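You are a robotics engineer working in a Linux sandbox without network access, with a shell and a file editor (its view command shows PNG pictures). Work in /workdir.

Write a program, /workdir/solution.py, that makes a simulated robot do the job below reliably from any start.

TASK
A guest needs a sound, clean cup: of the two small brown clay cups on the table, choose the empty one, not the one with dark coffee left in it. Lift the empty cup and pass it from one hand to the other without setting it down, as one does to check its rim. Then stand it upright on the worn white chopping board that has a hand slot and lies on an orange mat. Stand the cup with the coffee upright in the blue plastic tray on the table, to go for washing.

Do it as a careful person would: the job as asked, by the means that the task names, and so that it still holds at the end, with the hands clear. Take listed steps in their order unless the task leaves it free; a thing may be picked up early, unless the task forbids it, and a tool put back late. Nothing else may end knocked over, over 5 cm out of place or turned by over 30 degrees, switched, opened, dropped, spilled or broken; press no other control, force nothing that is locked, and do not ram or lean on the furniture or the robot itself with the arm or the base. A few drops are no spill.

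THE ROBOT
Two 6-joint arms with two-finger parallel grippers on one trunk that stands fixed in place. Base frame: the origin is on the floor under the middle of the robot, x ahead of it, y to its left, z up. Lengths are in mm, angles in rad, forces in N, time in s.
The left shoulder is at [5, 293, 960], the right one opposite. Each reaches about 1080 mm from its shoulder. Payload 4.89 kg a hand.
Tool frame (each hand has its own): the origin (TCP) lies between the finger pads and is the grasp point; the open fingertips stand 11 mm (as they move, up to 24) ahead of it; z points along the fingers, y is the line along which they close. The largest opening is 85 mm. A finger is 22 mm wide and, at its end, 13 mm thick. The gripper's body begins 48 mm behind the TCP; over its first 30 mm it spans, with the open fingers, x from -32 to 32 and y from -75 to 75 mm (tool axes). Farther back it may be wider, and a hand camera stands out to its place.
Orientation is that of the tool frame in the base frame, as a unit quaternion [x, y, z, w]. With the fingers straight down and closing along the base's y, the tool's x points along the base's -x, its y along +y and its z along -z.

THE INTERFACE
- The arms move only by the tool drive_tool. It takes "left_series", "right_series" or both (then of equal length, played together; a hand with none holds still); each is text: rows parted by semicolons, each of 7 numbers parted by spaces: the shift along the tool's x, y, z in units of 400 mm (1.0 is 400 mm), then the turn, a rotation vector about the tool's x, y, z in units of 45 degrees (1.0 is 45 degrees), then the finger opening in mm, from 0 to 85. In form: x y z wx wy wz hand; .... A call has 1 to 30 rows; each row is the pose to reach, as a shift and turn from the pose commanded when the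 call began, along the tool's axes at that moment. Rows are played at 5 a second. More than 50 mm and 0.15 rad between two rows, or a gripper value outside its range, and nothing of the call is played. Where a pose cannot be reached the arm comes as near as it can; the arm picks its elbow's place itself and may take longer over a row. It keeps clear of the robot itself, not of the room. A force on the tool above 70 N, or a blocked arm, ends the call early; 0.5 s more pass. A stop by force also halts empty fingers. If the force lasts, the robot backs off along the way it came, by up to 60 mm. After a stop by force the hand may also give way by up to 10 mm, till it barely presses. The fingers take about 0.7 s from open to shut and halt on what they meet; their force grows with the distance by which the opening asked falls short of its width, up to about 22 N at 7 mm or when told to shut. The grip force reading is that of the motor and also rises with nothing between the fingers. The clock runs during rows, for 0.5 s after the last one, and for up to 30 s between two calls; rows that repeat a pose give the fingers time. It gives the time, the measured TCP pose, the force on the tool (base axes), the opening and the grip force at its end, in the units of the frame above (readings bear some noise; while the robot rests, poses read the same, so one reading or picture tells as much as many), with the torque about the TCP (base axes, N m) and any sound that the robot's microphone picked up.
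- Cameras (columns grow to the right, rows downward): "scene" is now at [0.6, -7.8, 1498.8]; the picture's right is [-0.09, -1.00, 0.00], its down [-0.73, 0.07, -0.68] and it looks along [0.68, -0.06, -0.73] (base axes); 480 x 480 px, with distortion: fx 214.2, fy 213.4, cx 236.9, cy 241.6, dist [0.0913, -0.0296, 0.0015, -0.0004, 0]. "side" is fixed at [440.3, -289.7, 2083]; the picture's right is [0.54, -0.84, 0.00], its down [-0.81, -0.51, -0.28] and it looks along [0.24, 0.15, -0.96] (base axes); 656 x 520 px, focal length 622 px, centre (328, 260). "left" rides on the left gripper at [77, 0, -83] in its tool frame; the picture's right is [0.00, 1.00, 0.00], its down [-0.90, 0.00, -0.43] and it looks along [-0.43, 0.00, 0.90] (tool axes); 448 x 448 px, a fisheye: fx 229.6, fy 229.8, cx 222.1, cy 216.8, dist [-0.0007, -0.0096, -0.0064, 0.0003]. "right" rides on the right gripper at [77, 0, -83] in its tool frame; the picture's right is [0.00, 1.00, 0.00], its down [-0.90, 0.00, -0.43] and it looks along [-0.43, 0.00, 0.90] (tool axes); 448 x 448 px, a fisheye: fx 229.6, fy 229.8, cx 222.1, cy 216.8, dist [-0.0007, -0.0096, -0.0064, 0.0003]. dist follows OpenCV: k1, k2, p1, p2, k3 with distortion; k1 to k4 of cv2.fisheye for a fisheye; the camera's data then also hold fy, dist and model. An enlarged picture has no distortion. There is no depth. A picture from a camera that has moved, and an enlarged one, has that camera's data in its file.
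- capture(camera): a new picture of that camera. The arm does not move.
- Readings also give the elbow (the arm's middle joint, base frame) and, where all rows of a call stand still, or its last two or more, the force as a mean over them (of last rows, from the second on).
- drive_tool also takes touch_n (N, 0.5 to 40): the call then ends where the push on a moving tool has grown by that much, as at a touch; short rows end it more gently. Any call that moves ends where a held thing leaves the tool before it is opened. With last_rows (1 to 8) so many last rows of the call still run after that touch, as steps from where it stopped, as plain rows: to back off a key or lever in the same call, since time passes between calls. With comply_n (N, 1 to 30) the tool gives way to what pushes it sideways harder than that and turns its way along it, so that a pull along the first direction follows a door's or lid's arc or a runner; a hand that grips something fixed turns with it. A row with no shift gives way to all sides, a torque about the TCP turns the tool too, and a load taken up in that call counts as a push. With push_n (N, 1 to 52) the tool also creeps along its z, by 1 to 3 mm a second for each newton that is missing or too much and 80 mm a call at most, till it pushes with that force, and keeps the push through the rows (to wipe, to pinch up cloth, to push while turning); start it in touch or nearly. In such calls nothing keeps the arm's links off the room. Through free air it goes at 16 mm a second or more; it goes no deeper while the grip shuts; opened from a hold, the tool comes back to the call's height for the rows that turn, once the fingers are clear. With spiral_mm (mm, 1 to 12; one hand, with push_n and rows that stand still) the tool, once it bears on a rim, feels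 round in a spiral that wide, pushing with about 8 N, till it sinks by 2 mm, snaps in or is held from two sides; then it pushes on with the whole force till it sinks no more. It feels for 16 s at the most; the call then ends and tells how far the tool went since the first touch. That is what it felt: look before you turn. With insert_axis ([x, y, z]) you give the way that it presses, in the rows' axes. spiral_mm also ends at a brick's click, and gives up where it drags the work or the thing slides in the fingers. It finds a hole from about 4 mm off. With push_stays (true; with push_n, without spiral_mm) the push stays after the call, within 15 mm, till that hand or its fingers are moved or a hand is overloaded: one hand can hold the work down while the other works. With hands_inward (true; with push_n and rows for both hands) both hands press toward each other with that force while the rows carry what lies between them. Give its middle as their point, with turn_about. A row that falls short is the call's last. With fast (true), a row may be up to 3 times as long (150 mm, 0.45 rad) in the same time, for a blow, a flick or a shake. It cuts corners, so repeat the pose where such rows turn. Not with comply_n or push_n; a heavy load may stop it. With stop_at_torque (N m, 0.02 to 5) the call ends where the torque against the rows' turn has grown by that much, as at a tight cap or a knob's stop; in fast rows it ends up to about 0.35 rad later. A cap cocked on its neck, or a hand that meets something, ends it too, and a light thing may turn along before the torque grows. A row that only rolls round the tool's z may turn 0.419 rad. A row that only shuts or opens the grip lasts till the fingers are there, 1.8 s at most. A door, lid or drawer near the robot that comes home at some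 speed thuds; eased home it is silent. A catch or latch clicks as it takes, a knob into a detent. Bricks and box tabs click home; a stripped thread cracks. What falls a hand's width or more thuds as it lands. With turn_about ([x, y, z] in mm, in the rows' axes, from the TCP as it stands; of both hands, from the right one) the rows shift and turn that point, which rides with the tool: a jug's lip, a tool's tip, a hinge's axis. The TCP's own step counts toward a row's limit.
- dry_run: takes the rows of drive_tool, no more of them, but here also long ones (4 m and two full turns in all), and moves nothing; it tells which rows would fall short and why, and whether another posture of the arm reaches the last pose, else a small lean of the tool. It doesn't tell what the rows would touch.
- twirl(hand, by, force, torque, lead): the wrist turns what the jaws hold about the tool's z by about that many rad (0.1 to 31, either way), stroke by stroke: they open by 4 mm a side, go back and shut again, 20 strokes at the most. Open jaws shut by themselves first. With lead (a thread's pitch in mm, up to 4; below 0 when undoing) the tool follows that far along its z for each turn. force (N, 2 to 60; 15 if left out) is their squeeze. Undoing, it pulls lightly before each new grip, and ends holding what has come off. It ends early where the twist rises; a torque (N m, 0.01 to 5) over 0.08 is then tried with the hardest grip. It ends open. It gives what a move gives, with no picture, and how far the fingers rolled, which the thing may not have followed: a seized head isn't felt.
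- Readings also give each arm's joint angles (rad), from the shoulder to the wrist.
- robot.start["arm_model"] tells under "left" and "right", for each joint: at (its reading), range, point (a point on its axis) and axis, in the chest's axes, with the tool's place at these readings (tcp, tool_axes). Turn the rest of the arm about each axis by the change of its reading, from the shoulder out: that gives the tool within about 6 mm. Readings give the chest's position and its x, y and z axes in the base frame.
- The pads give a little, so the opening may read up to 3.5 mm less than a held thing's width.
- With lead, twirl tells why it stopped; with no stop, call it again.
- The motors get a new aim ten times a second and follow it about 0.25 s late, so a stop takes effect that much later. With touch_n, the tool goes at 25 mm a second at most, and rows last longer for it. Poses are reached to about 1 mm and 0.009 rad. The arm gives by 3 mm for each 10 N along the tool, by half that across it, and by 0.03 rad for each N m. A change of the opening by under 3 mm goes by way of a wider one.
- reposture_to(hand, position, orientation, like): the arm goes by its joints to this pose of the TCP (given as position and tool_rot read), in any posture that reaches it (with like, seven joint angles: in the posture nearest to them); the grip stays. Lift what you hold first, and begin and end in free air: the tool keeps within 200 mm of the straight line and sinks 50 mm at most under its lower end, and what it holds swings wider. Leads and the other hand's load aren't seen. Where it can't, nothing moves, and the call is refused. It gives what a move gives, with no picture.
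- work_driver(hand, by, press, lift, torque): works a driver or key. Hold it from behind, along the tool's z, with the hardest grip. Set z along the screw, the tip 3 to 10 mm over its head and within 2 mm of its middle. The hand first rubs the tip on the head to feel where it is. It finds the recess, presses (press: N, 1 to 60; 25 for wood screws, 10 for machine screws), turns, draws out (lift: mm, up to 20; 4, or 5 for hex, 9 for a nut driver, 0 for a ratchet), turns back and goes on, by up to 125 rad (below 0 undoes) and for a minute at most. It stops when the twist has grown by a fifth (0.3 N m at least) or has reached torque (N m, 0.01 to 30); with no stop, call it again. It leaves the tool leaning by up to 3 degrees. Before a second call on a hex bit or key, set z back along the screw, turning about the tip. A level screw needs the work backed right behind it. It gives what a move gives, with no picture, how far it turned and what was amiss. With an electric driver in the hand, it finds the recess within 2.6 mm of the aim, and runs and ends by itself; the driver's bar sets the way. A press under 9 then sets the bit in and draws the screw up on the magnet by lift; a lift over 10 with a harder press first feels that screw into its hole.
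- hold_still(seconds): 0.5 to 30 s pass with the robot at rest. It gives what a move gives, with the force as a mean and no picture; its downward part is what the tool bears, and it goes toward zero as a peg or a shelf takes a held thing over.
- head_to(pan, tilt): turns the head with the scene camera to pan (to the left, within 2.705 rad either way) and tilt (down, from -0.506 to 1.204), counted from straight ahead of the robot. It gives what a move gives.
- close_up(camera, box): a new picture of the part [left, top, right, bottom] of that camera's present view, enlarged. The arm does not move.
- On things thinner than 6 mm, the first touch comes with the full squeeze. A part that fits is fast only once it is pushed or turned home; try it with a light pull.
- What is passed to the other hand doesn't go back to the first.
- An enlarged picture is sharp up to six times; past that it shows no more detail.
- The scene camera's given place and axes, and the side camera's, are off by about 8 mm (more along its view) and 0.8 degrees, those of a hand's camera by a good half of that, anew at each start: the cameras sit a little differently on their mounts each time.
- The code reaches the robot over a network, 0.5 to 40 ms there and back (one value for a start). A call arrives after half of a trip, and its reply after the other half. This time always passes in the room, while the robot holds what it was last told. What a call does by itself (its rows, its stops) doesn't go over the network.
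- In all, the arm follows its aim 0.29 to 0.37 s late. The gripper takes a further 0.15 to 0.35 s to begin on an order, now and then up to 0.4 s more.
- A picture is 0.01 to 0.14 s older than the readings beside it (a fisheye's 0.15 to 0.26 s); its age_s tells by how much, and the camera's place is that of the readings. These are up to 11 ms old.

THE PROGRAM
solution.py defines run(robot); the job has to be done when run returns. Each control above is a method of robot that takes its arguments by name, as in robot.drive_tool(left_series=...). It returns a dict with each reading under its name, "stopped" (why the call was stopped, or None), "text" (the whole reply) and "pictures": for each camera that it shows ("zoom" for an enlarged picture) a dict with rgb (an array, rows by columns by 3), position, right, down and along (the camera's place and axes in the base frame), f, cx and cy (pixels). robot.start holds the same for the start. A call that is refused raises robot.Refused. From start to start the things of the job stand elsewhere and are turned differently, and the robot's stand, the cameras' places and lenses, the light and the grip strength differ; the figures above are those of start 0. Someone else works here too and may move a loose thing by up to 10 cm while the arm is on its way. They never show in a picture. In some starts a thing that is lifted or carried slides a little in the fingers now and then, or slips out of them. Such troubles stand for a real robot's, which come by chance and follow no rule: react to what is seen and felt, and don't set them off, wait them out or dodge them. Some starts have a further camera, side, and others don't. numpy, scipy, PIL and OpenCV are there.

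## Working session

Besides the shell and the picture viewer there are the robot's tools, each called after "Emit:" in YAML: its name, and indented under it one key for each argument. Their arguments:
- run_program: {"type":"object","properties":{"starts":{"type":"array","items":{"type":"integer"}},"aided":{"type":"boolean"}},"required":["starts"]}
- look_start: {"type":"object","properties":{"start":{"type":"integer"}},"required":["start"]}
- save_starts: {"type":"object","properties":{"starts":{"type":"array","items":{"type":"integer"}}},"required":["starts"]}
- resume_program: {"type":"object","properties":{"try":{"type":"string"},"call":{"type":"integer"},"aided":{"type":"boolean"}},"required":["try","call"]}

Start 0 reads:
time: 0.0
left_position: [463.9, 99.1, 1193.3]
left_tool_rot: [0.0, 1.0, 0.0, 0.0]
left_force: [0.1, -0.7, 1.1]
left_wrist_torque: [0.03, -0.04, 0.01]
left_grip_width: 85.3
left_finger_force: 0.0
left_joint angles: [0.408, 0.023, 0.0, 1.419, 1.442, 1.571, 0.408]
left_elbow: [67.2, 409.3, 1384.4]
right_position: [504.1, -244.7, 1129.7]
right_tool_rot: [0.0, 1.0, 0.001, 0.0]
right_force: [-0.6, -0.9, -0.1]
right_wrist_torque: [0.01, -0.01, 0.01]
right_grip_width: 85.2
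right_finger_force: 0.1
right_joint angles: [0.091, -0.08, 0.0, 1.681, 1.602, 1.569, 0.093]
right_elbow: [27.8, -416.8, 1384.6]
chest position: [0.0, -0.1, 960.1]
chest axes: [[1.0, -0.0002, 0.0], [0.0002, 1.0, 0.0], [0.0, 0.0, 1.0]]
head pan, tilt: [-0.091, 0.817]
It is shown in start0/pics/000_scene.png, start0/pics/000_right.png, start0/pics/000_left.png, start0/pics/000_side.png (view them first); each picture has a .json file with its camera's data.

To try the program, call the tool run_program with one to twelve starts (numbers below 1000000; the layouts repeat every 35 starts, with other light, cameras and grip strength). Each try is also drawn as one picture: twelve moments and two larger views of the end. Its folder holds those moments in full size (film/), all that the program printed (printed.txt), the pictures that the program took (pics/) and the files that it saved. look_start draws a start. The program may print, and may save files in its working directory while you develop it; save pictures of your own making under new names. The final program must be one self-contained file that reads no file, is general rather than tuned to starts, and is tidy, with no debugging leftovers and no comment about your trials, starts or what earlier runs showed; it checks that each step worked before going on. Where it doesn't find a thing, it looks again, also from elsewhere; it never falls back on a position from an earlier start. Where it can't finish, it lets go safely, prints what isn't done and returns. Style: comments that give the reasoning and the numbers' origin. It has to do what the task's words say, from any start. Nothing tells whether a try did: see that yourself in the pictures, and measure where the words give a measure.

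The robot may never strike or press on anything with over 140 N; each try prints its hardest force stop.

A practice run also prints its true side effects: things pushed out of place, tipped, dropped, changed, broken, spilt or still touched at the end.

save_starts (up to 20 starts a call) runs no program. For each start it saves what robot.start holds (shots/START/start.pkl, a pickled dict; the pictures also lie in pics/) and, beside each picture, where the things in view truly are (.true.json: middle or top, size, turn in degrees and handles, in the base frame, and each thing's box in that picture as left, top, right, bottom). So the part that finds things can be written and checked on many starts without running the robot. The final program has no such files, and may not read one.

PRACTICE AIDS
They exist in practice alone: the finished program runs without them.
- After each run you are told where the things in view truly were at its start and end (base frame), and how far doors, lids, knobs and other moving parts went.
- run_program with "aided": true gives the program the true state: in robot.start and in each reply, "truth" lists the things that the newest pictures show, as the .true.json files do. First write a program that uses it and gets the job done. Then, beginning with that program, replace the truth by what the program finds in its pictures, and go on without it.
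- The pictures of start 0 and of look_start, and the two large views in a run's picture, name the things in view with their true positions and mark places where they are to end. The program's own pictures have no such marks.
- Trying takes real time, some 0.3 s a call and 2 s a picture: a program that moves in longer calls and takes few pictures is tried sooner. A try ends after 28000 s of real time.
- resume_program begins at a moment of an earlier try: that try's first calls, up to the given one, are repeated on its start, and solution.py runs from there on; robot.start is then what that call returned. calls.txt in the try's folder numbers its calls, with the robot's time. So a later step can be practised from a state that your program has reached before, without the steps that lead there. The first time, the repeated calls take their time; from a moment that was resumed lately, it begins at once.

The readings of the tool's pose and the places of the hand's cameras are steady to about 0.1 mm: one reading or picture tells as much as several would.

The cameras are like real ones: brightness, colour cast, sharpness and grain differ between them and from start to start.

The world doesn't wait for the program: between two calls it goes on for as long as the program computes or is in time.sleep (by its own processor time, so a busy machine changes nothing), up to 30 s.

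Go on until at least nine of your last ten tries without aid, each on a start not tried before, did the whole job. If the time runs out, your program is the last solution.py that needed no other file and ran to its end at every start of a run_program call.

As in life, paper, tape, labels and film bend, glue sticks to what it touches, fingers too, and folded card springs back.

```bash
cd /workdir && ls -laR . | head -60 && cat start0/pics/*.json; nproc; free -g; python3 -c "import cv2, scipy, numpy, sys; print(cv2.__version__, scipy.__version__, numpy.__version__, sys.version)"; pip list 2>/dev/null
```

```text
.:
total 16
drwxr-xr-x  4 agent agent 4096 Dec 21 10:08 .
drwxr-xr-x 22 root  root  4096 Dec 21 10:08 ..
drwxr-xr-x  2 agent agent 4096 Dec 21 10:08 pics
drwxr-xr-x  3 agent agent 4096 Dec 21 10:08 start0

./pics:
total 8
drwxr-xr-x 2 agent agent 4096 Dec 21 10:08 .
drwxr-xr-x 4 agent agent 4096 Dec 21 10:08 ..

./start0:
total 12
drwxr-xr-x 3 agent agent 4096 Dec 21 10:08 .
drwxr-xr-x 4 agent agent 4096 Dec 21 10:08 ..
drwxr-xr-x 2 agent agent 4096 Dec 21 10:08 pics

./start0/pics:
total 1356
drwxr-xr-x 2 agent agent   4096 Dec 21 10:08 .
drwxr-xr-x 3 agent agent   4096 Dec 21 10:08 ..
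-rw-r--r-- 1 agent agent    270 Jan  1  1970 000_left.json
-rw-r--r-- 1 agent agent 243887 Jan  1  1970 000_left.png
-rw-r--r-- 1 agent agent    271 Jan  1  1970 000_right.json
-rw-r--r-- 1 agent agent 256814 Jan  1  1970 000_right.png
-rw-r--r-- 1 agent agent    273 Jan  1  1970 000_scene.json
-rw-r--r-- 1 agent agent 317096 Jan  1  1970 000_scene.png
-rw-r--r-- 1 agent agent    197 Jan  1  1970 000_side.json
-rw-r--r-- 1 agent agent 538016 Jan  1  1970 000_side.png
{"position": [386.8, 99.3, 1276.1], "right": [-0.0011, 1.0, 0.0016], "down": [0.9022, 0.0003, 0.4314], "along": [0.4314, 0.0018, -0.9022], "f": 229.6, "cx": 222.1, "cy": 216.8, "fy": 229.8, "dist": [-0.0007, -0.0096, -0.0064, 0.0003], "model": "fisheye", "age_s": 0.202}{"position": [426.4, -245.1, 1212.7], "right": [-0.0006, 1.0, 0.0028], "down": [0.902, -0.0006, 0.4318], "along": [0.4318, 0.0028, -0.902], "f": 229.6, "cx": 222.1, "cy": 216.8, "fy": 229.8, "dist": [-0.0007, -0.0096, -0.0064, 0.0003], "model": "fisheye", "age_s": 0.246}{"position": [0.6, -7.8, 1498.8], "right": [-0.0904, -0.9959, 0.0], "down": [-0.7263, 0.0659, -0.6842], "along": [0.6814, -0.0619, -0.7293], "f": 214.2, "cx": 236.9, "cy": 241.6, "fy": 213.4, "dist": [0.0913, -0.0296, 0.0015, -0.0004, 0], "model": "radial", "age_s": 0.042}{"position": [440.3, -289.7, 2083.0], "right": [0.5361, -0.8442, 0.0], "down": [-0.8098, -0.5142, -0.2826], "along": [0.2385, 0.1515, -0.9592], "f": 621.7, "cx": 328.0, "cy": 260.0, "age_s": 0.036}2
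               total        used        free      shared  buff/cache   available
Mem:               3           0           3           0           0           3
Swap:              0           0           0
4.12.0 1.16.1 2.3.5 3.13.15 (main, Aug  5 2026, 12:25:43) [GCC 15.3.0]
```

View /workdir/start0/pics/000_scene.png

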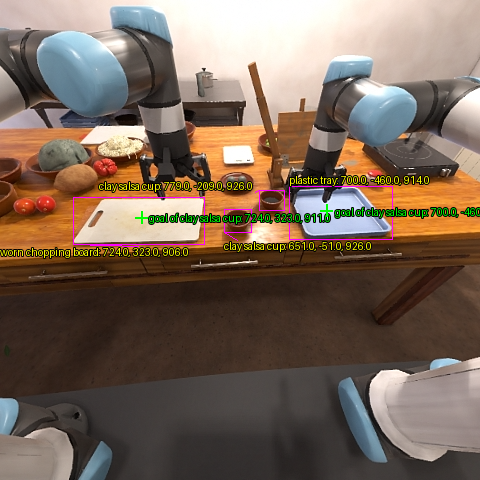

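View /workdir/start0/pics/000_right.png

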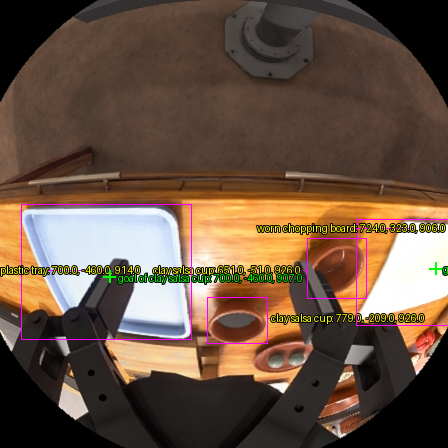

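View /workdir/start0/pics/000_left.png

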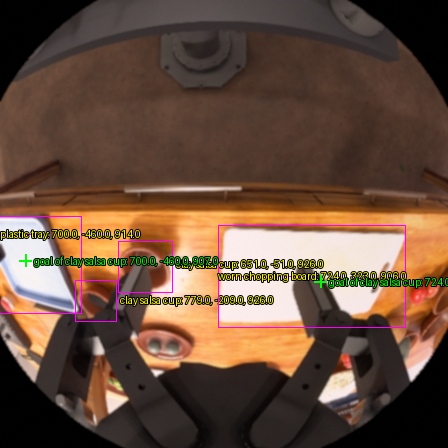

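View /workdir/start0/pics/000_side.png

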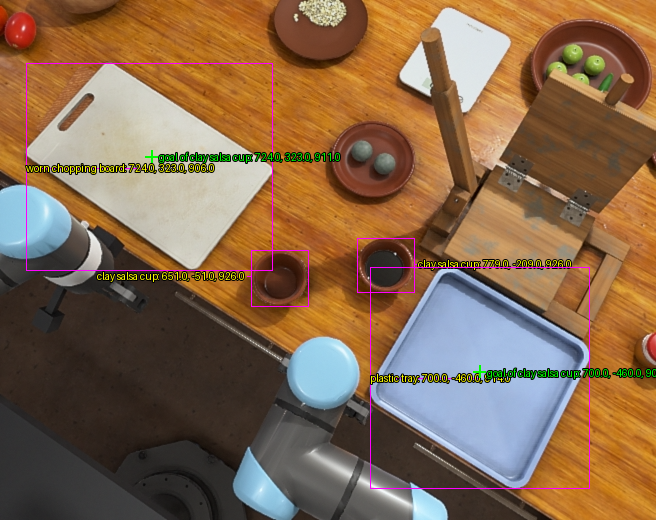

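Emit:
save_starts:
  starts: [0,1,2,3,4,5,6,7,8,9,10,11,12,13,14,15,16,17,18,19]

```text
shots/0: start.pkl, pics/000_scene.true.json, pics/000_right.true.json, pics/000_left.true.json, pics/000_side.true.json
shots/1: start.pkl, pics/000_scene.true.json, pics/000_right.true.json, pics/000_left.true.json, pics/000_side.true.json
shots/2: start.pkl, pics/000_scene.true.json, pics/000_right.true.json, pics/000_left.true.json, pics/000_side.true.json
shots/3: start.pkl, pics/000_scene.true.json, pics/000_right.true.json, pics/000_left.true.json, pics/000_side.true.json
shots/4: start.pkl, pics/000_scene.true.json, pics/000_right.true.json, pics/000_left.true.json, pics/000_side.true.json
shots/5: start.pkl, pics/000_scene.true.json, pics/000_right.true.json, pics/000_left.true.json, pics/000_side.true.json
shots/6: start.pkl, pics/000_scene.true.json, pics/000_right.true.json, pics/000_left.true.json, pics/000_side.true.json
shots/7: start.pkl, pics/000_scene.true.json, pics/000_right.true.json, pics/000_left.true.json, pics/000_side.true.json
shots/8: start.pkl, pics/000_scene.true.json, pics/000_right.true.json, pics/000_left.true.json, pics/000_side.true.json
shots/9: start.pkl, pics/000_scene.true.json, pics/000_right.true.json, pics/000_left.true.json, pics/000_side.true.json
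shots/10: start.pkl, pics/000_scene.true.json, pics/000_right.true.json, pics/000_left.true.json, pics/000_side.true.json
shots/11: start.pkl, pics/000_scene.true.json, pics/000_right.true.json, pics/000_left.true.json, pics/000_side.true.json
shots/12: start.pkl, pics/000_scene.true.json, pics/000_right.true.json, pics/000_left.true.json, pics/000_side.true.json
shots/13: start.pkl, pics/000_scene.true.json, pics/000_right.true.json, pics/000_left.true.json, pics/000_side.true.json
shots/14: start.pkl, pics/000_scene.true.json, pics/000_right.true.json, pics/000_left.true.json, pics/000_side.true.json
shots/15: start.pkl, pics/000_scene.true.json, pics/000_right.true.json, pics/000_left.true.json, pics/000_side.true.json
shots/16: start.pkl, pics/000_scene.true.json, pics/000_right.true.json, pics/000_left.true.json, pics/000_side.true.json
shots/17: start.pkl, pics/000_scene.true.json, pics/000_right.true.json, pics/000_left.true.json, pics/000_side.true.json
shots/18: start.pkl, pics/000_scene.true.json, pics/000_right.true.json, pics/000_left.true.json, pics/000_side.true.json
shots/19: start.pkl, pics/000_scene.true.json, pics/000_right.true.json, pics/000_left.true.json, pics/000_side.true.json
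```

```bash
cd /workdir && ls -R shots/0; for f in shots/0/pics/*.true.json; do echo $f; cat $f; echo; done; python3 -c "
import pickle, pprint
s=pickle.load(open('shots/0/start.pkl','rb'))
for k,v in s.items():
    if k=='pictures':
        for c,p in v.items(): print(c,{a:(b if a!='rgb' else b.shape) for a,b in p.items()})
    else: print(k, ':', v)
"
```

```text
shots/0:
pics
start.pkl

shots/0/pics:
000_left.json
000_left.png
000_left.true.json
000_right.json
000_right.png
000_right.true.json
000_scene.json
000_scene.png
000_scene.true.json
000_side.json
000_side.png
000_side.true.json
shots/0/pics/000_left.true.json
{"time_s": 0.0, "things": [{"name": "clay salsa cup", "centre": [651.0, -51.0, 926.0], "size": [104.0, 101.0, 52.0], "yaw": -130.0, "tilt": 0, "foot_top_z": [900.0, 952.0], "box": [118, 241, 172, 292]}, {"name": "worn chopping board", "top": [724.0, 323.0, 911.0], "size": [280.0, 200.0], "yaw": -93.0}, {"name": "clay salsa cup", "centre": [779.0, -209.0, 926.0], "size": [104.0, 101.0, 52.0], "yaw": -175.0, "tilt": 0, "foot_top_z": [900.0, 952.0], "box": [75, 280, 116, 321]}, {"name": "plastic tray", "centre": [700.0, -460.0, 914.0], "size": [310.0, 290.0, 29.0], "yaw": -90.0, "tilt": 0, "foot_top_z": [900.0, 929.0], "box": [-17, 216, 81, 313]}, {"name": "worn chopping board", "centre": [724.0, 323.0, 906.0], "size": [450.0, 270.0, 9.0], "yaw": -93.0, "tilt": 0, "foot_top_z": [902.0, 911.0], "box": [218, 225, 405, 327]}]}
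shots/0/pics/000_right.true.json
{"time_s": 0.0, "things": [{"name": "clay salsa cup", "centre": [651.0, -51.0, 926.0], "size": [104.0, 101.0, 52.0], "yaw": -130.0, "tilt": 0, "foot_top_z": [900.0, 952.0], "box": [307, 238, 366, 298]}, {"name": "worn chopping board", "top": [724.0, 323.0, 911.0], "size": [280.0, 200.0], "yaw": -93.0}, {"name": "clay salsa cup", "centre": [779.0, -209.0, 926.0], "size": [104.0, 101.0, 52.0], "yaw": -175.0, "tilt": 0, "foot_top_z": [900.0, 952.0], "box": [207, 297, 267, 343]}, {"name": "plastic tray", "centre": [700.0, -460.0, 914.0], "size": [310.0, 290.0, 29.0], "yaw": -90.0, "tilt": 0, "foot_top_z": [900.0, 929.0], "box": [21, 204, 191, 339]}, {"name": "worn chopping board", "centre": [724.0, 323.0, 906.0], "size": [450.0, 270.0, 9.0], "yaw": -93.0, "tilt": 0, "foot_top_z": [902.0, 911.0], "box": [356, 219, 475, 325]}]}
shots/0/pics/000_scene.true.json
{"time_s": 0.0, "things": [{"name": "clay salsa cup", "centre": [651.0, -51.0, 926.0], "size": [104.0, 101.0, 52.0], "yaw": -130.0, "tilt": 0, "foot_top_z": [900.0, 952.0], "box": [224, 209, 251, 232]}, {"name": "worn chopping board", "top": [724.0, 323.0, 911.0], "size": [280.0, 200.0], "yaw": -93.0}, {"name": "clay salsa cup", "centre": [779.0, -209.0, 926.0], "size": [104.0, 101.0, 52.0], "yaw": -175.0, "tilt": 0, "foot_top_z": [900.0, 952.0], "box": [259, 190, 284, 210]}, {"name": "plastic tray", "centre": [700.0, -460.0, 914.0], "size": [310.0, 290.0, 29.0], "yaw": -90.0, "tilt": 0, "foot_top_z": [900.0, 929.0], "box": [289, 186, 392, 239]}, {"name": "worn chopping board", "centre": [724.0, 323.0, 906.0], "size": [450.0, 270.0, 9.0], "yaw": -93.0, "tilt": 0, "foot_top_z": [902.0, 911.0], "box": [73, 197, 204, 244]}]}
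shots/0/pics/000_side.true.json
{"time_s": 0.0, "things": [{"name": "clay salsa cup", "centre": [651.0, -51.0, 926.0], "size": [104.0, 101.0, 52.0], "yaw": -130.0, "tilt": 0, "foot_top_z": [900.0, 952.0], "box": [251, 250, 308, 306]}, {"name": "worn chopping board", "top": [724.0, 323.0, 911.0], "size": [280.0, 200.0], "yaw": -93.0}, {"name": "clay salsa cup", "centre": [779.0, -209.0, 926.0], "size": [104.0, 101.0, 52.0], "yaw": -175.0, "tilt": 0, "foot_top_z": [900.0, 952.0], "box": [357, 238, 414, 292]}, {"name": "plastic tray", "centre": [700.0, -460.0, 914.0], "size": [310.0, 290.0, 29.0], "yaw": -90.0, "tilt": 0, "foot_top_z": [900.0, 929.0], "box": [370, 267, 589, 488]}, {"name": "worn chopping board", "centre": [724.0, 323.0, 906.0], "size": [450.0, 270.0, 9.0], "yaw": -93.0, "tilt": 0, "foot_top_z": [902.0, 911.0], "box": [26, 63, 272, 270]}]}
stopped : None
text : time: 0.0
left_position: [463.9, 99.1, 1193.3]
left_tool_rot: [0.0, 1.0, 0.0, 0.0]
left_force: [0.1, -0.7, 1.1]
left_wrist_torque: [0.03, -0.04, 0.01]
left_grip_width: 85.3
left_finger_force: 0.0
left_joint angles: [0.408, 0.023, 0.0, 1.419, 1.442, 1.571, 0.408]
left_elbow: [67.2, 409.3, 1384.4]
right_position: [504.1, -244.7, 1129.7]
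right_tool_rot: [0.0, 1.0, 0.001, 0.0]
right_force: [-0.6, -0.9, -0.1]
right_wrist_torque: [0.01, -0.01, 0.01]
right_grip_width: 85.2
right_finger_force: 0.1
right_joint angles: [0.091, -0.08, 0.0, 1.681, 1.602, 1.569, 0.093]
right_elbow: [27.8, -416.8, 1384.6]
chest position: [0.0, -0.1, 960.1]
chest axes: [[1.0, -0.0002, 0.0], [0.0002, 1.0, 0.0], [0.0, 0.0, 1.0]]
head pan, tilt: [-0.091, 0.817]
time : 0.0
left_position : [463.9, 99.1, 1193.3]
left_tool_rot : [0.0, 1.0, 0.0, 0.0]
left_force : [0.1, -0.7, 1.1]
left_wrist_torque : [0.03, -0.04, 0.01]
left_grip_width : 85.3
left_finger_force : 0.0
left_joint angles : [0.408, 0.023, 0.0, 1.419, 1.442, 1.571, 0.408]
left_elbow : [67.2, 409.3, 1384.4]
right_position : [504.1, -244.7, 1129.7]
right_tool_rot : [0.0, 1.0, 0.001, 0.0]
right_force : [-0.6, -0.9, -0.1]
right_wrist_torque : [0.01, -0.01, 0.01]
right_grip_width : 85.2
right_finger_force : 0.1
right_joint angles : [0.091, -0.08, 0.0, 1.681, 1.602, 1.569, 0.093]
right_elbow : [27.8, -416.8, 1384.6]
chest position : [0.0, -0.1, 960.1]
chest axes : [[1.0, -0.0002, 0.0], [0.0002, 1.0, 0.0], [0.0, 0.0, 1.0]]
head pan, tilt : [-0.091, 0.817]
scene {'position': array([ 6.0000e-01, -7.8000e+00,  1.4988e+03]), 'right': array([-0.0904, -0.9959,  0.    ]), 'down': array([-0.7263,  0.0659, -0.6842]), 'along': array([ 0.6814, -0.0619, -0.7293]), 'f': 214.2, 'cx': 236.9, 'cy': 241.6, 'fy': 213.4, 'dist': array([ 0.0913, -0.0296,  0.0015, -0.0004,  0.    ]), 'model': 'radial', 'age_s': 0.042, 'rgb': (480, 480, 3)}
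right {'position': array([ 426.4, -245.1, 1212.7]), 'right': array([-6.0e-04,  1.0e+00,  2.8e-03]), 'down': array([ 9.020e-01, -6.000e-04,  4.318e-01]), 'along': array([ 0.4318,  0.0028, -0.902 ]), 'f': 229.6, 'cx': 222.1, 'cy': 216.8, 'fy': 229.8, 'dist': array([-0.0007, -0.0096, -0.0064,  0.0003]), 'model': 'fisheye', 'age_s': 0.246, 'rgb': (448, 448, 3)}
left {'position': array([ 386.8,   99.3, 1276.1]), 'right': array([-0.0011,  1.    ,  0.0016]), 'down': array([9.022e-01, 3.000e-04, 4.314e-01]), 'along': array([ 0.4314,  0.0018, -0.9022]), 'f': 229.6, 'cx': 222.1, 'cy': 216.8, 'fy': 229.8, 'dist': array([-0.0007, -0.0096, -0.0064,  0.0003]), 'model': 'fisheye', 'age_s': 0.202, 'rgb': (448, 448, 3)}
side {'position': array([ 440.3, -289.7, 2083. ]), 'right': array([ 0.5361, -0.8442,  0.    ]), 'down': array([-0.8098, -0.5142, -0.2826]), 'along': array([ 0.2385,  0.1515, -0.9592]), 'f': 621.7, 'cx': 328.0, 'cy': 260.0, 'age_s': 0.036, 'rgb': (520, 656, 3)}
arm_model : {'left': {'at': [0.40858, 0.02199, 0.0, 1.41965, 1.44182, 1.5708, 0.40841], 'range': [[-2.96706, 2.96706], [-1.65806, 1.95477], [0.0, 0.0], [0.03491, 2.86234], [-1.15192, 4.76475], [-2.96706, 2.96706], [-3.05433, 3.05433]], 'point': [[60.0, 420.0, 0.0], [5.2, 293.4, 0.0], [5.2, 293.4, 0.0], [65.8, 409.9, 424.9], [422.5, 255.4, 475.4], [372.1, 138.9, 475.4], [463.8, 99.1, 375.4]], 'axis': [[0.0, 0.0, -1.0], [0.3973, 0.9177, 0.0], [0.0, 0.0, 0.0], [0.3973, 0.9177, 0.0], [-0.3973, -0.9177, 0.0], [0.9177, -0.3973, 0.0], [0.0, 0.0001, 1.0]], 'slides': [False, False, False, False, False, False, False], 'tcp': [463.8, 99.1, 233.3], 'tool_axes': [[-1.0, 0.0002, 0.0], [0.0002, 1.0, -0.0001], [0.0, -0.0001, -1.0]]}, 'right': {'at': [0.09128, -0.07959, 0.0, 1.68075, 1.60204, 1.56975, 0.0918], 'range': [[-2.96706, 2.96706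], [-1.65806, 1.95477], [0.0, 0.0], [0.03491, 2.86234], [-1.15192, 4.76475], [-2.96706, 2.96706], [-3.05433, 3.05433]], 'point': [[60.0, -420.0, 0.0], [47.4, -282.6, 0.0], [47.4, -282.6, 0.0], [25.8, -416.1, 423.7], [415.9, -380.4, 411.7], [404.4, -253.9, 411.7], [504.0, -244.7, 311.8]], 'axis': [[0.0, 0.0, 1.0], [-0.0911, 0.9958, 0.0], [0.0, 0.0, 0.0], [-0.0911, 0.9958, 0.0], [0.0911, -0.9958, 0.0], [-0.9958, -0.0911, -0.0008], [0.0007, 0.0012, -1.0]], 'slides': [False, False, False, False, False, False, False], 'tcp': [504.1, -244.5, 169.8], 'tool_axes': [[-1.0, 0.0005, -0.0007], [0.0005, 1.0, 0.0012], [0.0007, 0.0012, -1.0]]}}
```

Emit:
save_starts:
  starts: [20,21,22,23,24,25,26,27,28,29,30,31,32,33,34,35,36,37,38,39]

```text
shots/20: start.pkl, pics/000_scene.true.json, pics/000_right.true.json, pics/000_left.true.json, pics/000_side.true.json
shots/21: start.pkl, pics/000_scene.true.json, pics/000_right.true.json, pics/000_left.true.json, pics/000_side.true.json
shots/22: start.pkl, pics/000_scene.true.json, pics/000_right.true.json, pics/000_left.true.json, pics/000_side.true.json
shots/23: start.pkl, pics/000_scene.true.json, pics/000_right.true.json, pics/000_left.true.json, pics/000_side.true.json
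shots/24: start.pkl, pics/000_scene.true.json, pics/000_right.true.json, pics/000_left.true.json, pics/000_side.true.json
shots/25: start.pkl, pics/000_scene.true.json, pics/000_right.true.json, pics/000_left.true.json, pics/000_side.true.json
shots/26: start.pkl, pics/000_scene.true.json, pics/000_right.true.json, pics/000_left.true.json, pics/000_side.true.json
shots/27: start.pkl, pics/000_scene.true.json, pics/000_right.true.json, pics/000_left.true.json, pics/000_side.true.json
shots/28: start.pkl, pics/000_scene.true.json, pics/000_right.true.json, pics/000_left.true.json, pics/000_side.true.json
shots/29: start.pkl, pics/000_scene.true.json, pics/000_right.true.json, pics/000_left.true.json, pics/000_side.true.json
shots/30: start.pkl, pics/000_scene.true.json, pics/000_right.true.json, pics/000_left.true.json, pics/000_side.true.json
shots/31: start.pkl, pics/000_scene.true.json, pics/000_right.true.json, pics/000_left.true.json, pics/000_side.true.json
shots/32: start.pkl, pics/000_scene.true.json, pics/000_right.true.json, pics/000_left.true.json, pics/000_side.true.json
shots/33: start.pkl, pics/000_scene.true.json, pics/000_right.true.json, pics/000_left.true.json, pics/000_side.true.json
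shots/34: start.pkl, pics/000_scene.true.json, pics/000_right.true.json, pics/000_left.true.json, pics/000_side.true.json
shots/35: start.pkl, pics/000_scene.true.json, pics/000_right.true.json, pics/000_left.true.json, pics/000_side.true.json
shots/36: start.pkl, pics/000_scene.true.json, pics/000_right.true.json, pics/000_left.true.json, pics/000_side.true.json
shots/37: start.pkl, pics/000_scene.true.json, pics/000_right.true.json, pics/000_left.true.json, pics/000_side.true.json
shots/38: start.pkl, pics/000_scene.true.json, pics/000_right.true.json, pics/000_left.true.json, pics/000_side.true.json
shots/39: start.pkl, pics/000_scene.true.json, pics/000_right.true.json, pics/000_left.true.json, pics/000_side.true.json
```

```bash
cd /workdir && mkdir -p dev && cat > dev/summ.py <<'E'
import pickle, json, glob, os, numpy as np, cv2
for i in range(40):
    s=pickle.load(open(f'shots/{i}/start.pkl','rb'))
    th={}
    for f in glob.glob(f'shots/{i}/pics/*.true.json'):
        for t in json.load(open(f))['things']:
            if 'centre' in t: th[(t['name'],tuple(t['centre']))]=t
    out=[]
    for k in sorted(th):
        t=th[k]; out.append(f"{t['name'].split()[-1]} {[int(x) for x in t['centre']]} {[int(x) for x in t['size']]} y{t['yaw']:.0f}")
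    print(i, list(s['pictures']).count('side'), [int(x) for x in s['left_position']], [int(x) for x in s['right_position']], s['head pan, tilt'], s['chest position'],'|', ' | '.join(out))
ims=[pickle.load(open(f'shots/{i}/start.pkl','rb'))['pictures'] for i in range(40)]
for k in range(4):
    a=[cv2.resize(ims[i]['scene']['rgb'][60:300],None,fx=1.3,fy=1.3) for i in range(k*10,k*10+10)]+[np.zeros((312,624,3),np.uint8)]*2
    for j,x in enumerate(a[:10]): cv2.putText(x,str(k*10+j),(5,25),0,1,(0,255,0),2)
    m=np.vstack([np.hstack(a[r*3:r*3+3]) for r in range(4)])
    cv2.imwrite(f'dev/scene{k}.png',m[:,:,::-1])
E
python3 dev/summ.py
```

```text
0 1 [463, 99, 1193] [504, -244, 1129] [-0.091, 0.817] [0.0, -0.1, 960.1] | cup [651, -51, 926] [104, 101, 52] y-130 | cup [779, -209, 926] [104, 101, 52] y-175 | tray [700, -460, 914] [310, 290, 29] y-90 | board [724, 323, 906] [450, 270, 9] y-93Traceback (most recent call last):
  File "/workdir/dev/summ.py", line 10, in <module>
    t=th[k]; out.append(f"{t['name'].split()[-1]} {[int(x) for x in t['centre']]} {[int(x) for x in t['size']]} y{t['yaw']:.0f}")
                                                                                                    ~^^^^^^^^
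KeyError: 'size'
```

```bash
cd /workdir && cat shots/1/pics/000_scene.true.json; echo; sed -i "s/if 'centre' in t:/if 'centre' in t and 'size' in t:/" dev/summ.py && python3 dev/summ.py; cat shots/*/pics/*.true.json | grep -o '"name": "[^"]*"' | sort | uniq -c
```

```text
{"time_s": 0.0, "things": [{"name": "clay salsa cup", "centre": [657.0, 38.0, 926.0], "size": [104.0, 101.0, 52.0], "yaw": -138.0, "tilt": 0, "foot_top_z": [900.0, 952.0], "box": [188, 216, 217, 240]}, {"name": "worn chopping board", "top": [674.0, 373.0, 911.0], "size": [280.0, 200.0], "yaw": -93.0}, {"name": "clay salsa cup", "centre": [743.0, -123.0, 926.0], "size": [104.0, 101.0, 52.0], "yaw": -88.0, "tilt": 0, "foot_top_z": [900.0, 952.0], "box": [228, 201, 254, 222]}, {"name": "plastic tray", "centre": [621.0, -563.0, 914.0], "size": [310.0, 290.0, 29.0], "yaw": -95.0, "tilt": 0, "foot_top_z": [900.0, 929.0], "box": [308, 199, 423, 255]}, {"name": "worn chopping board", "centre": [674.0, 373.0, 906.0], "size": [450.0, 270.0, 9.0], "yaw": -93.0, "tilt": 0, "foot_top_z": [902.0, 911.0], "box": [27, 212, 179, 271]}, {"name": "third table drawer", "centre": [684.0, 60.0, 782.0], "handles": [[484.0, 60.0, 810.0]], "moves": "slides", "axis": [-1.0, 0.0, 0.0], "now": 0.0, "shut_open": [0.0, 330.0], "box": [128, 266, 267, 295]}, {"name": "tortilla press lever", "centre": [920.0, -151.0, 1170.0], "handles": [[920.0, -91.0, 1318.0]], "moves": "turns", "axis": [-1.0, 0.0, 0.0], "pivot": [920.0, -212.0, 1018.0], "now": 112.0, "shut_open": [-1.0, 112.0], "box": [217, 72, 260, 171]}, {"name": "masa ball", "centre": [920.0, 7.0, 924.0], "corners": [[941.0, 12.0, 922.0], [914.0, 27.0, 922.0], [899.0, 1.0, 922.0], [926.0, -14.0, 922.0]], "top_z": 942.0, "box": [205, 189, 213, 197]}]}
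0 1 [463, 99, 1193] [504, -244, 1129] [-0.091, 0.817] [0.0, -0.1, 960.1] | cup [651, -51, 926] [104, 101, 52] y-130 | cup [779, -209, 926] [104, 101, 52] y-175 | tray [700, -460, 914] [310, 290, 29] y-90 | board [724, 323, 906] [450, 270, 9] y-93
1 1 [546, 124, 1141] [497, -258, 1235] [-0.129, 0.778] [-0.0, -0.1, 960.1] | cup [657, 38, 926] [104, 101, 52] y-138 | cup [743, -123, 926] [104, 101, 52] y-88 | tray [621, -563, 914] [310, 290, 29] y-95 | board [674, 373, 906] [450, 270, 9] y-93
2 1 [502, 249, 1172] [550, -271, 1191] [-0.007, 0.712] [-0.1, 0.2, 960.1] | cup [648, 65, 926] [104, 101, 52] y26 | cup [679, -117, 926] [104, 101, 52] y118 | tray [750, -360, 914] [310, 290, 29] y-90 | board [774, 423, 906] [450, 270, 9] y-93
3 1 [466, 84, 1167] [488, -275, 1233] [-0.101, 0.663] [0.1, 0.1, 959.9] | cup [722, -42, 926] [104, 101, 52] y124 | cup [759, -218, 926] [104, 101, 52] y-42 | tray [700, -460, 914] [310, 290, 29] y-90 | board [724, 323, 906] [450, 270, 9] y-93
4 1 [373, 104, 1234] [496, -259, 1152] [-0.059, 0.649] [-0.1, 0.2, 960.0] | cup [608, -76, 926] [104, 101, 52] y-173 | cup [767, -109, 926] [104, 101, 52] y72 | tray [670, -377, 914] [310, 290, 29] y0
5 1 [538, 157, 1133] [491, -270, 1171] [-0.024, 0.51] [0.0, -0.1, 960.0] | cup [650, -74, 926] [104, 101, 52] y-115 | cup [811, -119, 926] [104, 101, 52] y4 | tray [720, -364, 914] [310, 290, 29] y-90 | board [774, 423, 906] [450, 270, 9] y-93
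6 1 [461, 110, 1180] [500, -252, 1186] [-0.124, 0.794] [0.0, 0.0, 959.9] | cup [548, 20, 926] [104, 101, 52] y24 | cup [705, -129, 926] [104, 101, 52] y-129 | tray [617, -481, 914] [310, 290, 29] y6 | board [674, 373, 906] [450, 270, 9] y-93
7 1 [508, 236, 1196] [445, -163, 1215] [-0.038, 0.6] [-0.1, -0.1, 960.2] | cup [604, 45, 926] [104, 101, 52] y-42 | cup [797, -23, 926] [104, 101, 52] y-107 | tray [685, -361, 914] [310, 290, 29] y-1 | board [724, 373, 906] [450, 270, 9] y-93
8 1 [467, 82, 1137] [563, -463, 1146] [-0.195, 0.766] [-0.0, -0.2, 960.0] | cup [549, -65, 926] [104, 101, 52] y113 | cup [583, -204, 926] [104, 101, 52] y-3 | tray [635, -585, 914] [310, 290, 29] y85 | press [920, -421, 967] [358, 220, 135] y-90 | board [674, 323, 906] [450, 270, 9] y-93
9 1 [526, 191, 1169] [517, -216, 1142] [-0.079, 0.559] [0.1, 0.1, 960.1] | cup [680, 18, 926] [104, 101, 52] y-163 | cup [730, -150, 926] [104, 101, 52] y-90 | tray [660, -401, 914] [310, 290, 29] y-91 | board [724, 373, 906] [450, 270, 9] y-93
10 1 [505, 242, 1173] [530, -182, 1146] [-0.051, 0.599] [0.1, -0.0, 960.0] | cup [632, 23, 926] [104, 101, 52] y-121 | cup [798, -72, 926] [104, 101, 52] y-81 | mat [758, 488, 901] [290, 175, 2] y-85 | tray [700, -410, 914] [310, 290, 29] y-90 | board [724, 373, 906] [450, 270, 9] y-93
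11 1 [525, 194, 1139] [508, -235, 1200] [-0.021, 0.77] [-0.0, 0.2, 959.9] | cup [712, -26, 926] [104, 101, 52] y4 | cup [751, -149, 926] [104, 101, 52] y173 | mat [758, 488, 901] [290, 175, 2] y-85 | tray [700, -410, 914] [310, 290, 29] y-90 | board [724, 373, 906] [450, 270, 9] y-93
12 1 [463, 98, 1191] [520, -304, 1145] [-0.117, 0.646] [-0.1, -0.0, 959.9] | cup [568, -81, 926] [104, 101, 52] y-176 | cup [714, -124, 926] [104, 101, 52] y-66 | tray [650, -460, 914] [310, 290, 29] y-90 | board [674, 323, 906] [450, 270, 9] y-93
13 1 [453, 137, 1224] [476, -295, 1210] [-0.094, 0.635] [-0.0, -0.1, 960.0] | cup [596, 29, 926] [104, 101, 52] y-134 | cup [696, -169, 926] [104, 101, 52] y23 | tray [645, -502, 914] [310, 290, 29] y92 | board [674, 373, 906] [450, 270, 9] y-93
14 1 [533, 172, 1156] [556, -221, 1183] [-0.044, 0.778] [0.1, -0.0, 960.0] | cup [760, -17, 926] [104, 101, 52] y-97 | cup [807, -167, 926] [104, 101, 52] y-42 | tray [750, -410, 914] [310, 290, 29] y-90 | board [774, 373, 906] [450, 270, 9] y-93
15 1 [544, 133, 1135] [505, -343, 1183] [-0.066, 0.89] [-0.1, 0.0, 959.7] | cup [614, -65, 926] [104, 101, 52] y79 | cup [699, -201, 926] [104, 101, 52] y-86 | mat [758, 438, 901] [290, 175, 2] y-85 | tray [699, -430, 914] [310, 290, 29] y-92 | board [724, 323, 906] [450, 270, 9] y-93
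16 1 [465, 92, 1188] [483, -283, 1147] [-0.084, 0.785] [-0.2, 0.0, 959.9] | cup [637, -163, 926] [104, 101, 52] y6 | cup [767, -188, 926] [104, 101, 52] y102 | tray [700, -460, 914] [310, 290, 29] y-90 | board [724, 323, 906] [450, 270, 9] y-93
17 1 [518, 213, 1134] [498, -255, 1237] [-0.082, 0.878] [0.2, -0.0, 960.0] | cup [542, -6, 926] [104, 101, 52] y-78 | cup [732, -68, 926] [104, 101, 52] y144 | mat [708, 488, 901] [290, 175, 2] y-85 | tray [618, -432, 914] [310, 290, 29] y98 | board [674, 373, 906] [450, 270, 9] y-93
18 1 [451, 145, 1213] [514, -332, 1180] [-0.072, 0.876] [-0.0, -0.2, 960.1] | cup [654, 27, 926] [104, 101, 52] y-145 | cup [708, -203, 926] [104, 101, 52] y-4 | tray [668, -456, 914] [310, 290, 29] y-2
19 1 [524, 198, 1175] [511, -230, 1165] [0.007, 0.567] [-0.0, -0.0, 959.9] | cup [714, 91, 926] [104, 101, 52] y-159 | cup [756, -84, 926] [104, 101, 52] y-138 | tray [700, -360, 914] [310, 290, 29] y-90 | board [724, 423, 906] [450, 270, 9] y-93
20 1 [440, 176, 1220] [577, -279, 1145] [-0.098, 0.623] [0.0, 0.2, 959.8] | cup [685, -36, 926] [104, 101, 52] y-125 | cup [863, -83, 926] [104, 101, 52] y175 | tray [716, -490, 914] [310, 290, 29] y93
21 1 [375, 99, 1231] [606, -318, 1158] [-0.119, 0.557] [-0.1, 0.1, 960.1] | cup [699, 13, 926] [104, 101, 52] y164 | cup [758, -215, 926] [104, 101, 52] y-73 | tray [700, -460, 914] [310, 290, 29] y-90 | press [970, -421, 967] [358, 220, 135] y-90
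22 1 [509, 233, 1192] [537, -160, 1133] [-0.003, 0.93] [-0.0, 0.1, 960.0] | cup [620, 71, 926] [104, 101, 52] y-120 | cup [709, -93, 926] [104, 101, 52] y-118 | tray [650, -360, 914] [310, 290, 29] y-90 | board [674, 423, 906] [450, 270, 9] y-93
23 1 [519, 210, 1196] [485, -279, 1211] [-0.054, 0.855] [0.1, 0.0, 960.0] | cup [669, 31, 926] [104, 101, 52] y-55 | cup [754, -169, 926] [104, 101, 52] y-159 | tray [700, -410, 914] [310, 290, 29] y-90 | board [724, 373, 906] [450, 270, 9] y-93
24 1 [498, 257, 1220] [523, -199, 1199] [0.028, 0.773] [-0.1, 0.1, 960.0] | cup [625, 62, 926] [104, 101, 52] y-44 | cup [744, -115, 926] [104, 101, 52] y141 | tray [700, -360, 914] [310, 290, 29] y-90 | board [724, 423, 906] [450, 270, 9] y-93
25 1 [461, 108, 1192] [478, -292, 1148] [-0.103, 0.599] [0.1, 0.2, 959.9] | cup [675, 7, 926] [104, 101, 52] y-102 | cup [708, -181, 926] [104, 101, 52] y-101 | tray [700, -460, 914] [310, 290, 29] y-90 | board [724, 323, 906] [450, 270, 9] y-93
26 1 [451, 145, 1204] [586, -342, 1163] [-0.068, 0.593] [0.0, -0.1, 960.1] | cup [608, 7, 926] [104, 101, 52] y-119 | cup [758, -151, 926] [104, 101, 52] y-11 | tray [691, -455, 914] [310, 290, 29] y-86
27 1 [536, 161, 1147] [515, -219, 1169] [-0.054, 0.576] [-0.2, 0.1, 960.0] | cup [714, 64, 926] [104, 101, 52] y-85 | cup [780, -150, 926] [104, 101, 52] y-90 | tray [750, -410, 914] [310, 290, 29] y-90 | board [774, 373, 906] [450, 270, 9] y-93
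28 1 [538, 156, 1171] [492, -268, 1230] [-0.096, 0.525] [0.1, -0.1, 959.9] | cup [657, -13, 926] [104, 101, 52] y-8 | cup [802, -161, 926] [104, 101, 52] y-89 | mat [758, 438, 901] [290, 175, 2] y-85 | tray [700, -460, 914] [310, 290, 29] y-90 | board [724, 323, 906] [450, 270, 9] y-93
29 1 [489, 272, 1181] [536, -161, 1171] [0.031, 0.679] [0.1, 0.2, 960.2] | cup [654, 83, 926] [104, 101, 52] y-70 | cup [707, -75, 926] [104, 101, 52] y-177 | tray [700, -360, 914] [310, 290, 29] y-90 | board [724, 423, 906] [450, 270, 9] y-93
30 1 [583, 213, 1153] [505, -243, 1191] [-0.094, 0.579] [-0.1, 0.1, 960.0] | cup [604, -9, 926] [104, 101, 52] y130 | cup [659, -167, 926] [104, 101, 52] y-47 | mat [758, 488, 901] [290, 175, 2] y-85 | tray [675, -487, 914] [310, 290, 29] y177 | board [724, 373, 906] [450, 270, 9] y-93
31 1 [519, 210, 1159] [479, -290, 1138] [-0.065, 0.887] [0.0, 0.2, 960.1] | cup [718, 20, 926] [104, 101, 52] y75 | cup [766, -158, 926] [104, 101, 52] y-19 | mat [758, 488, 901] [290, 175, 2] y-85 | tray [700, -410, 914] [310, 290, 29] y-90 | board [724, 373, 906] [450, 270, 9] y-93
32 1 [498, 257, 1233] [571, -207, 1147] [0.016, 0.559] [-0.1, -0.1, 960.0] | cup [672, 73, 926] [104, 101, 52] y-12 | cup [696, -71, 926] [104, 101, 52] y88 | tray [650, -360, 914] [310, 290, 29] y-90 | press [920, -321, 967] [358, 220, 135] y-90 | board [674, 423, 906] [450, 270, 9] y-93
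33 1 [520, 208, 1210] [515, -221, 1201] [0.014, 0.637] [-0.0, 0.0, 960.0] | cup [696, 117, 926] [104, 101, 52] y88 | cup [805, -45, 926] [104, 101, 52] y-99 | tray [678, -341, 914] [310, 290, 29] y-82 | board [724, 423, 906] [450, 270, 9] y-93
34 1 [516, 218, 1161] [454, -133, 1218] [0.007, 0.545] [-0.1, -0.0, 960.0] | cup [625, 14, 926] [104, 101, 52] y25 | cup [810, -19, 926] [104, 101, 52] y-16 | mat [758, 488, 901] [290, 175, 2] y-85 | tray [680, -315, 914] [310, 290, 29] y88 | board [724, 373, 906] [450, 270, 9] y-93
35 1 [539, 152, 1158] [505, -243, 1183] [-0.124, 0.721] [-0.1, 0.1, 960.1] | cup [651, -51, 926] [104, 101, 52] y-130 | cup [779, -209, 926] [104, 101, 52] y-175 | mat [758, 438, 901] [290, 175, 2] y-85 | tray [700, -460, 914] [310, 290, 29] y-90 | board [724, 323, 906] [450, 270, 9] y-93
36 1 [517, 215, 1183] [512, -226, 1155] [-0.148, 0.686] [-0.2, -0.0, 960.1] | cup [657, 38, 926] [104, 101, 52] y-138 | cup [743, -123, 926] [104, 101, 52] y-88 | mat [708, 488, 901] [290, 175, 2] y-85 | tray [621, -563, 914] [310, 290, 29] y-95 | board [674, 373, 906] [450, 270, 9] y-93
37 1 [509, 233, 1215] [526, -191, 1193] [0.014, 0.813] [-0.0, -0.2, 960.2] | cup [648, 65, 926] [104, 101, 52] y26 | cup [679, -117, 926] [104, 101, 52] y118 | tray [750, -360, 914] [310, 290, 29] y-90 | board [774, 423, 906] [450, 270, 9] y-93
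38 1 [466, 89, 1163] [634, -330, 1129] [-0.12, 0.613] [-0.1, 0.1, 960.0] | cup [722, -42, 926] [104, 101, 52] y124 | cup [759, -218, 926] [104, 101, 52] y-42 | tray [700, -460, 914] [310, 290, 29] y-90 | press [970, -421, 967] [358, 220, 135] y-90 | board [724, 323, 906] [450, 270, 9] y-93
39 1 [544, 132, 1151] [517, -214, 1135] [-0.017, 0.524] [-0.0, -0.2, 960.2] | cup [608, -76, 926] [104, 101, 52] y-173 | cup [767, -109, 926] [104, 101, 52] y72 | tray [670, -377, 914] [310, 290, 29] y0 | board [724, 373, 906] [450, 270, 9] y-93
    320 "name": "clay salsa cup"
     12 "name": "fourth table drawer"
      4 "name": "kitchen timer dial"
      4 "name": "masa ball"
     40 "name": "non-slip mat"
    160 "name": "plastic tray"
     36 "name": "third table drawer"
     52 "name": "tortilla press lever"
     16 "name": "tortilla press"
    300 "name": "worn chopping board"
```

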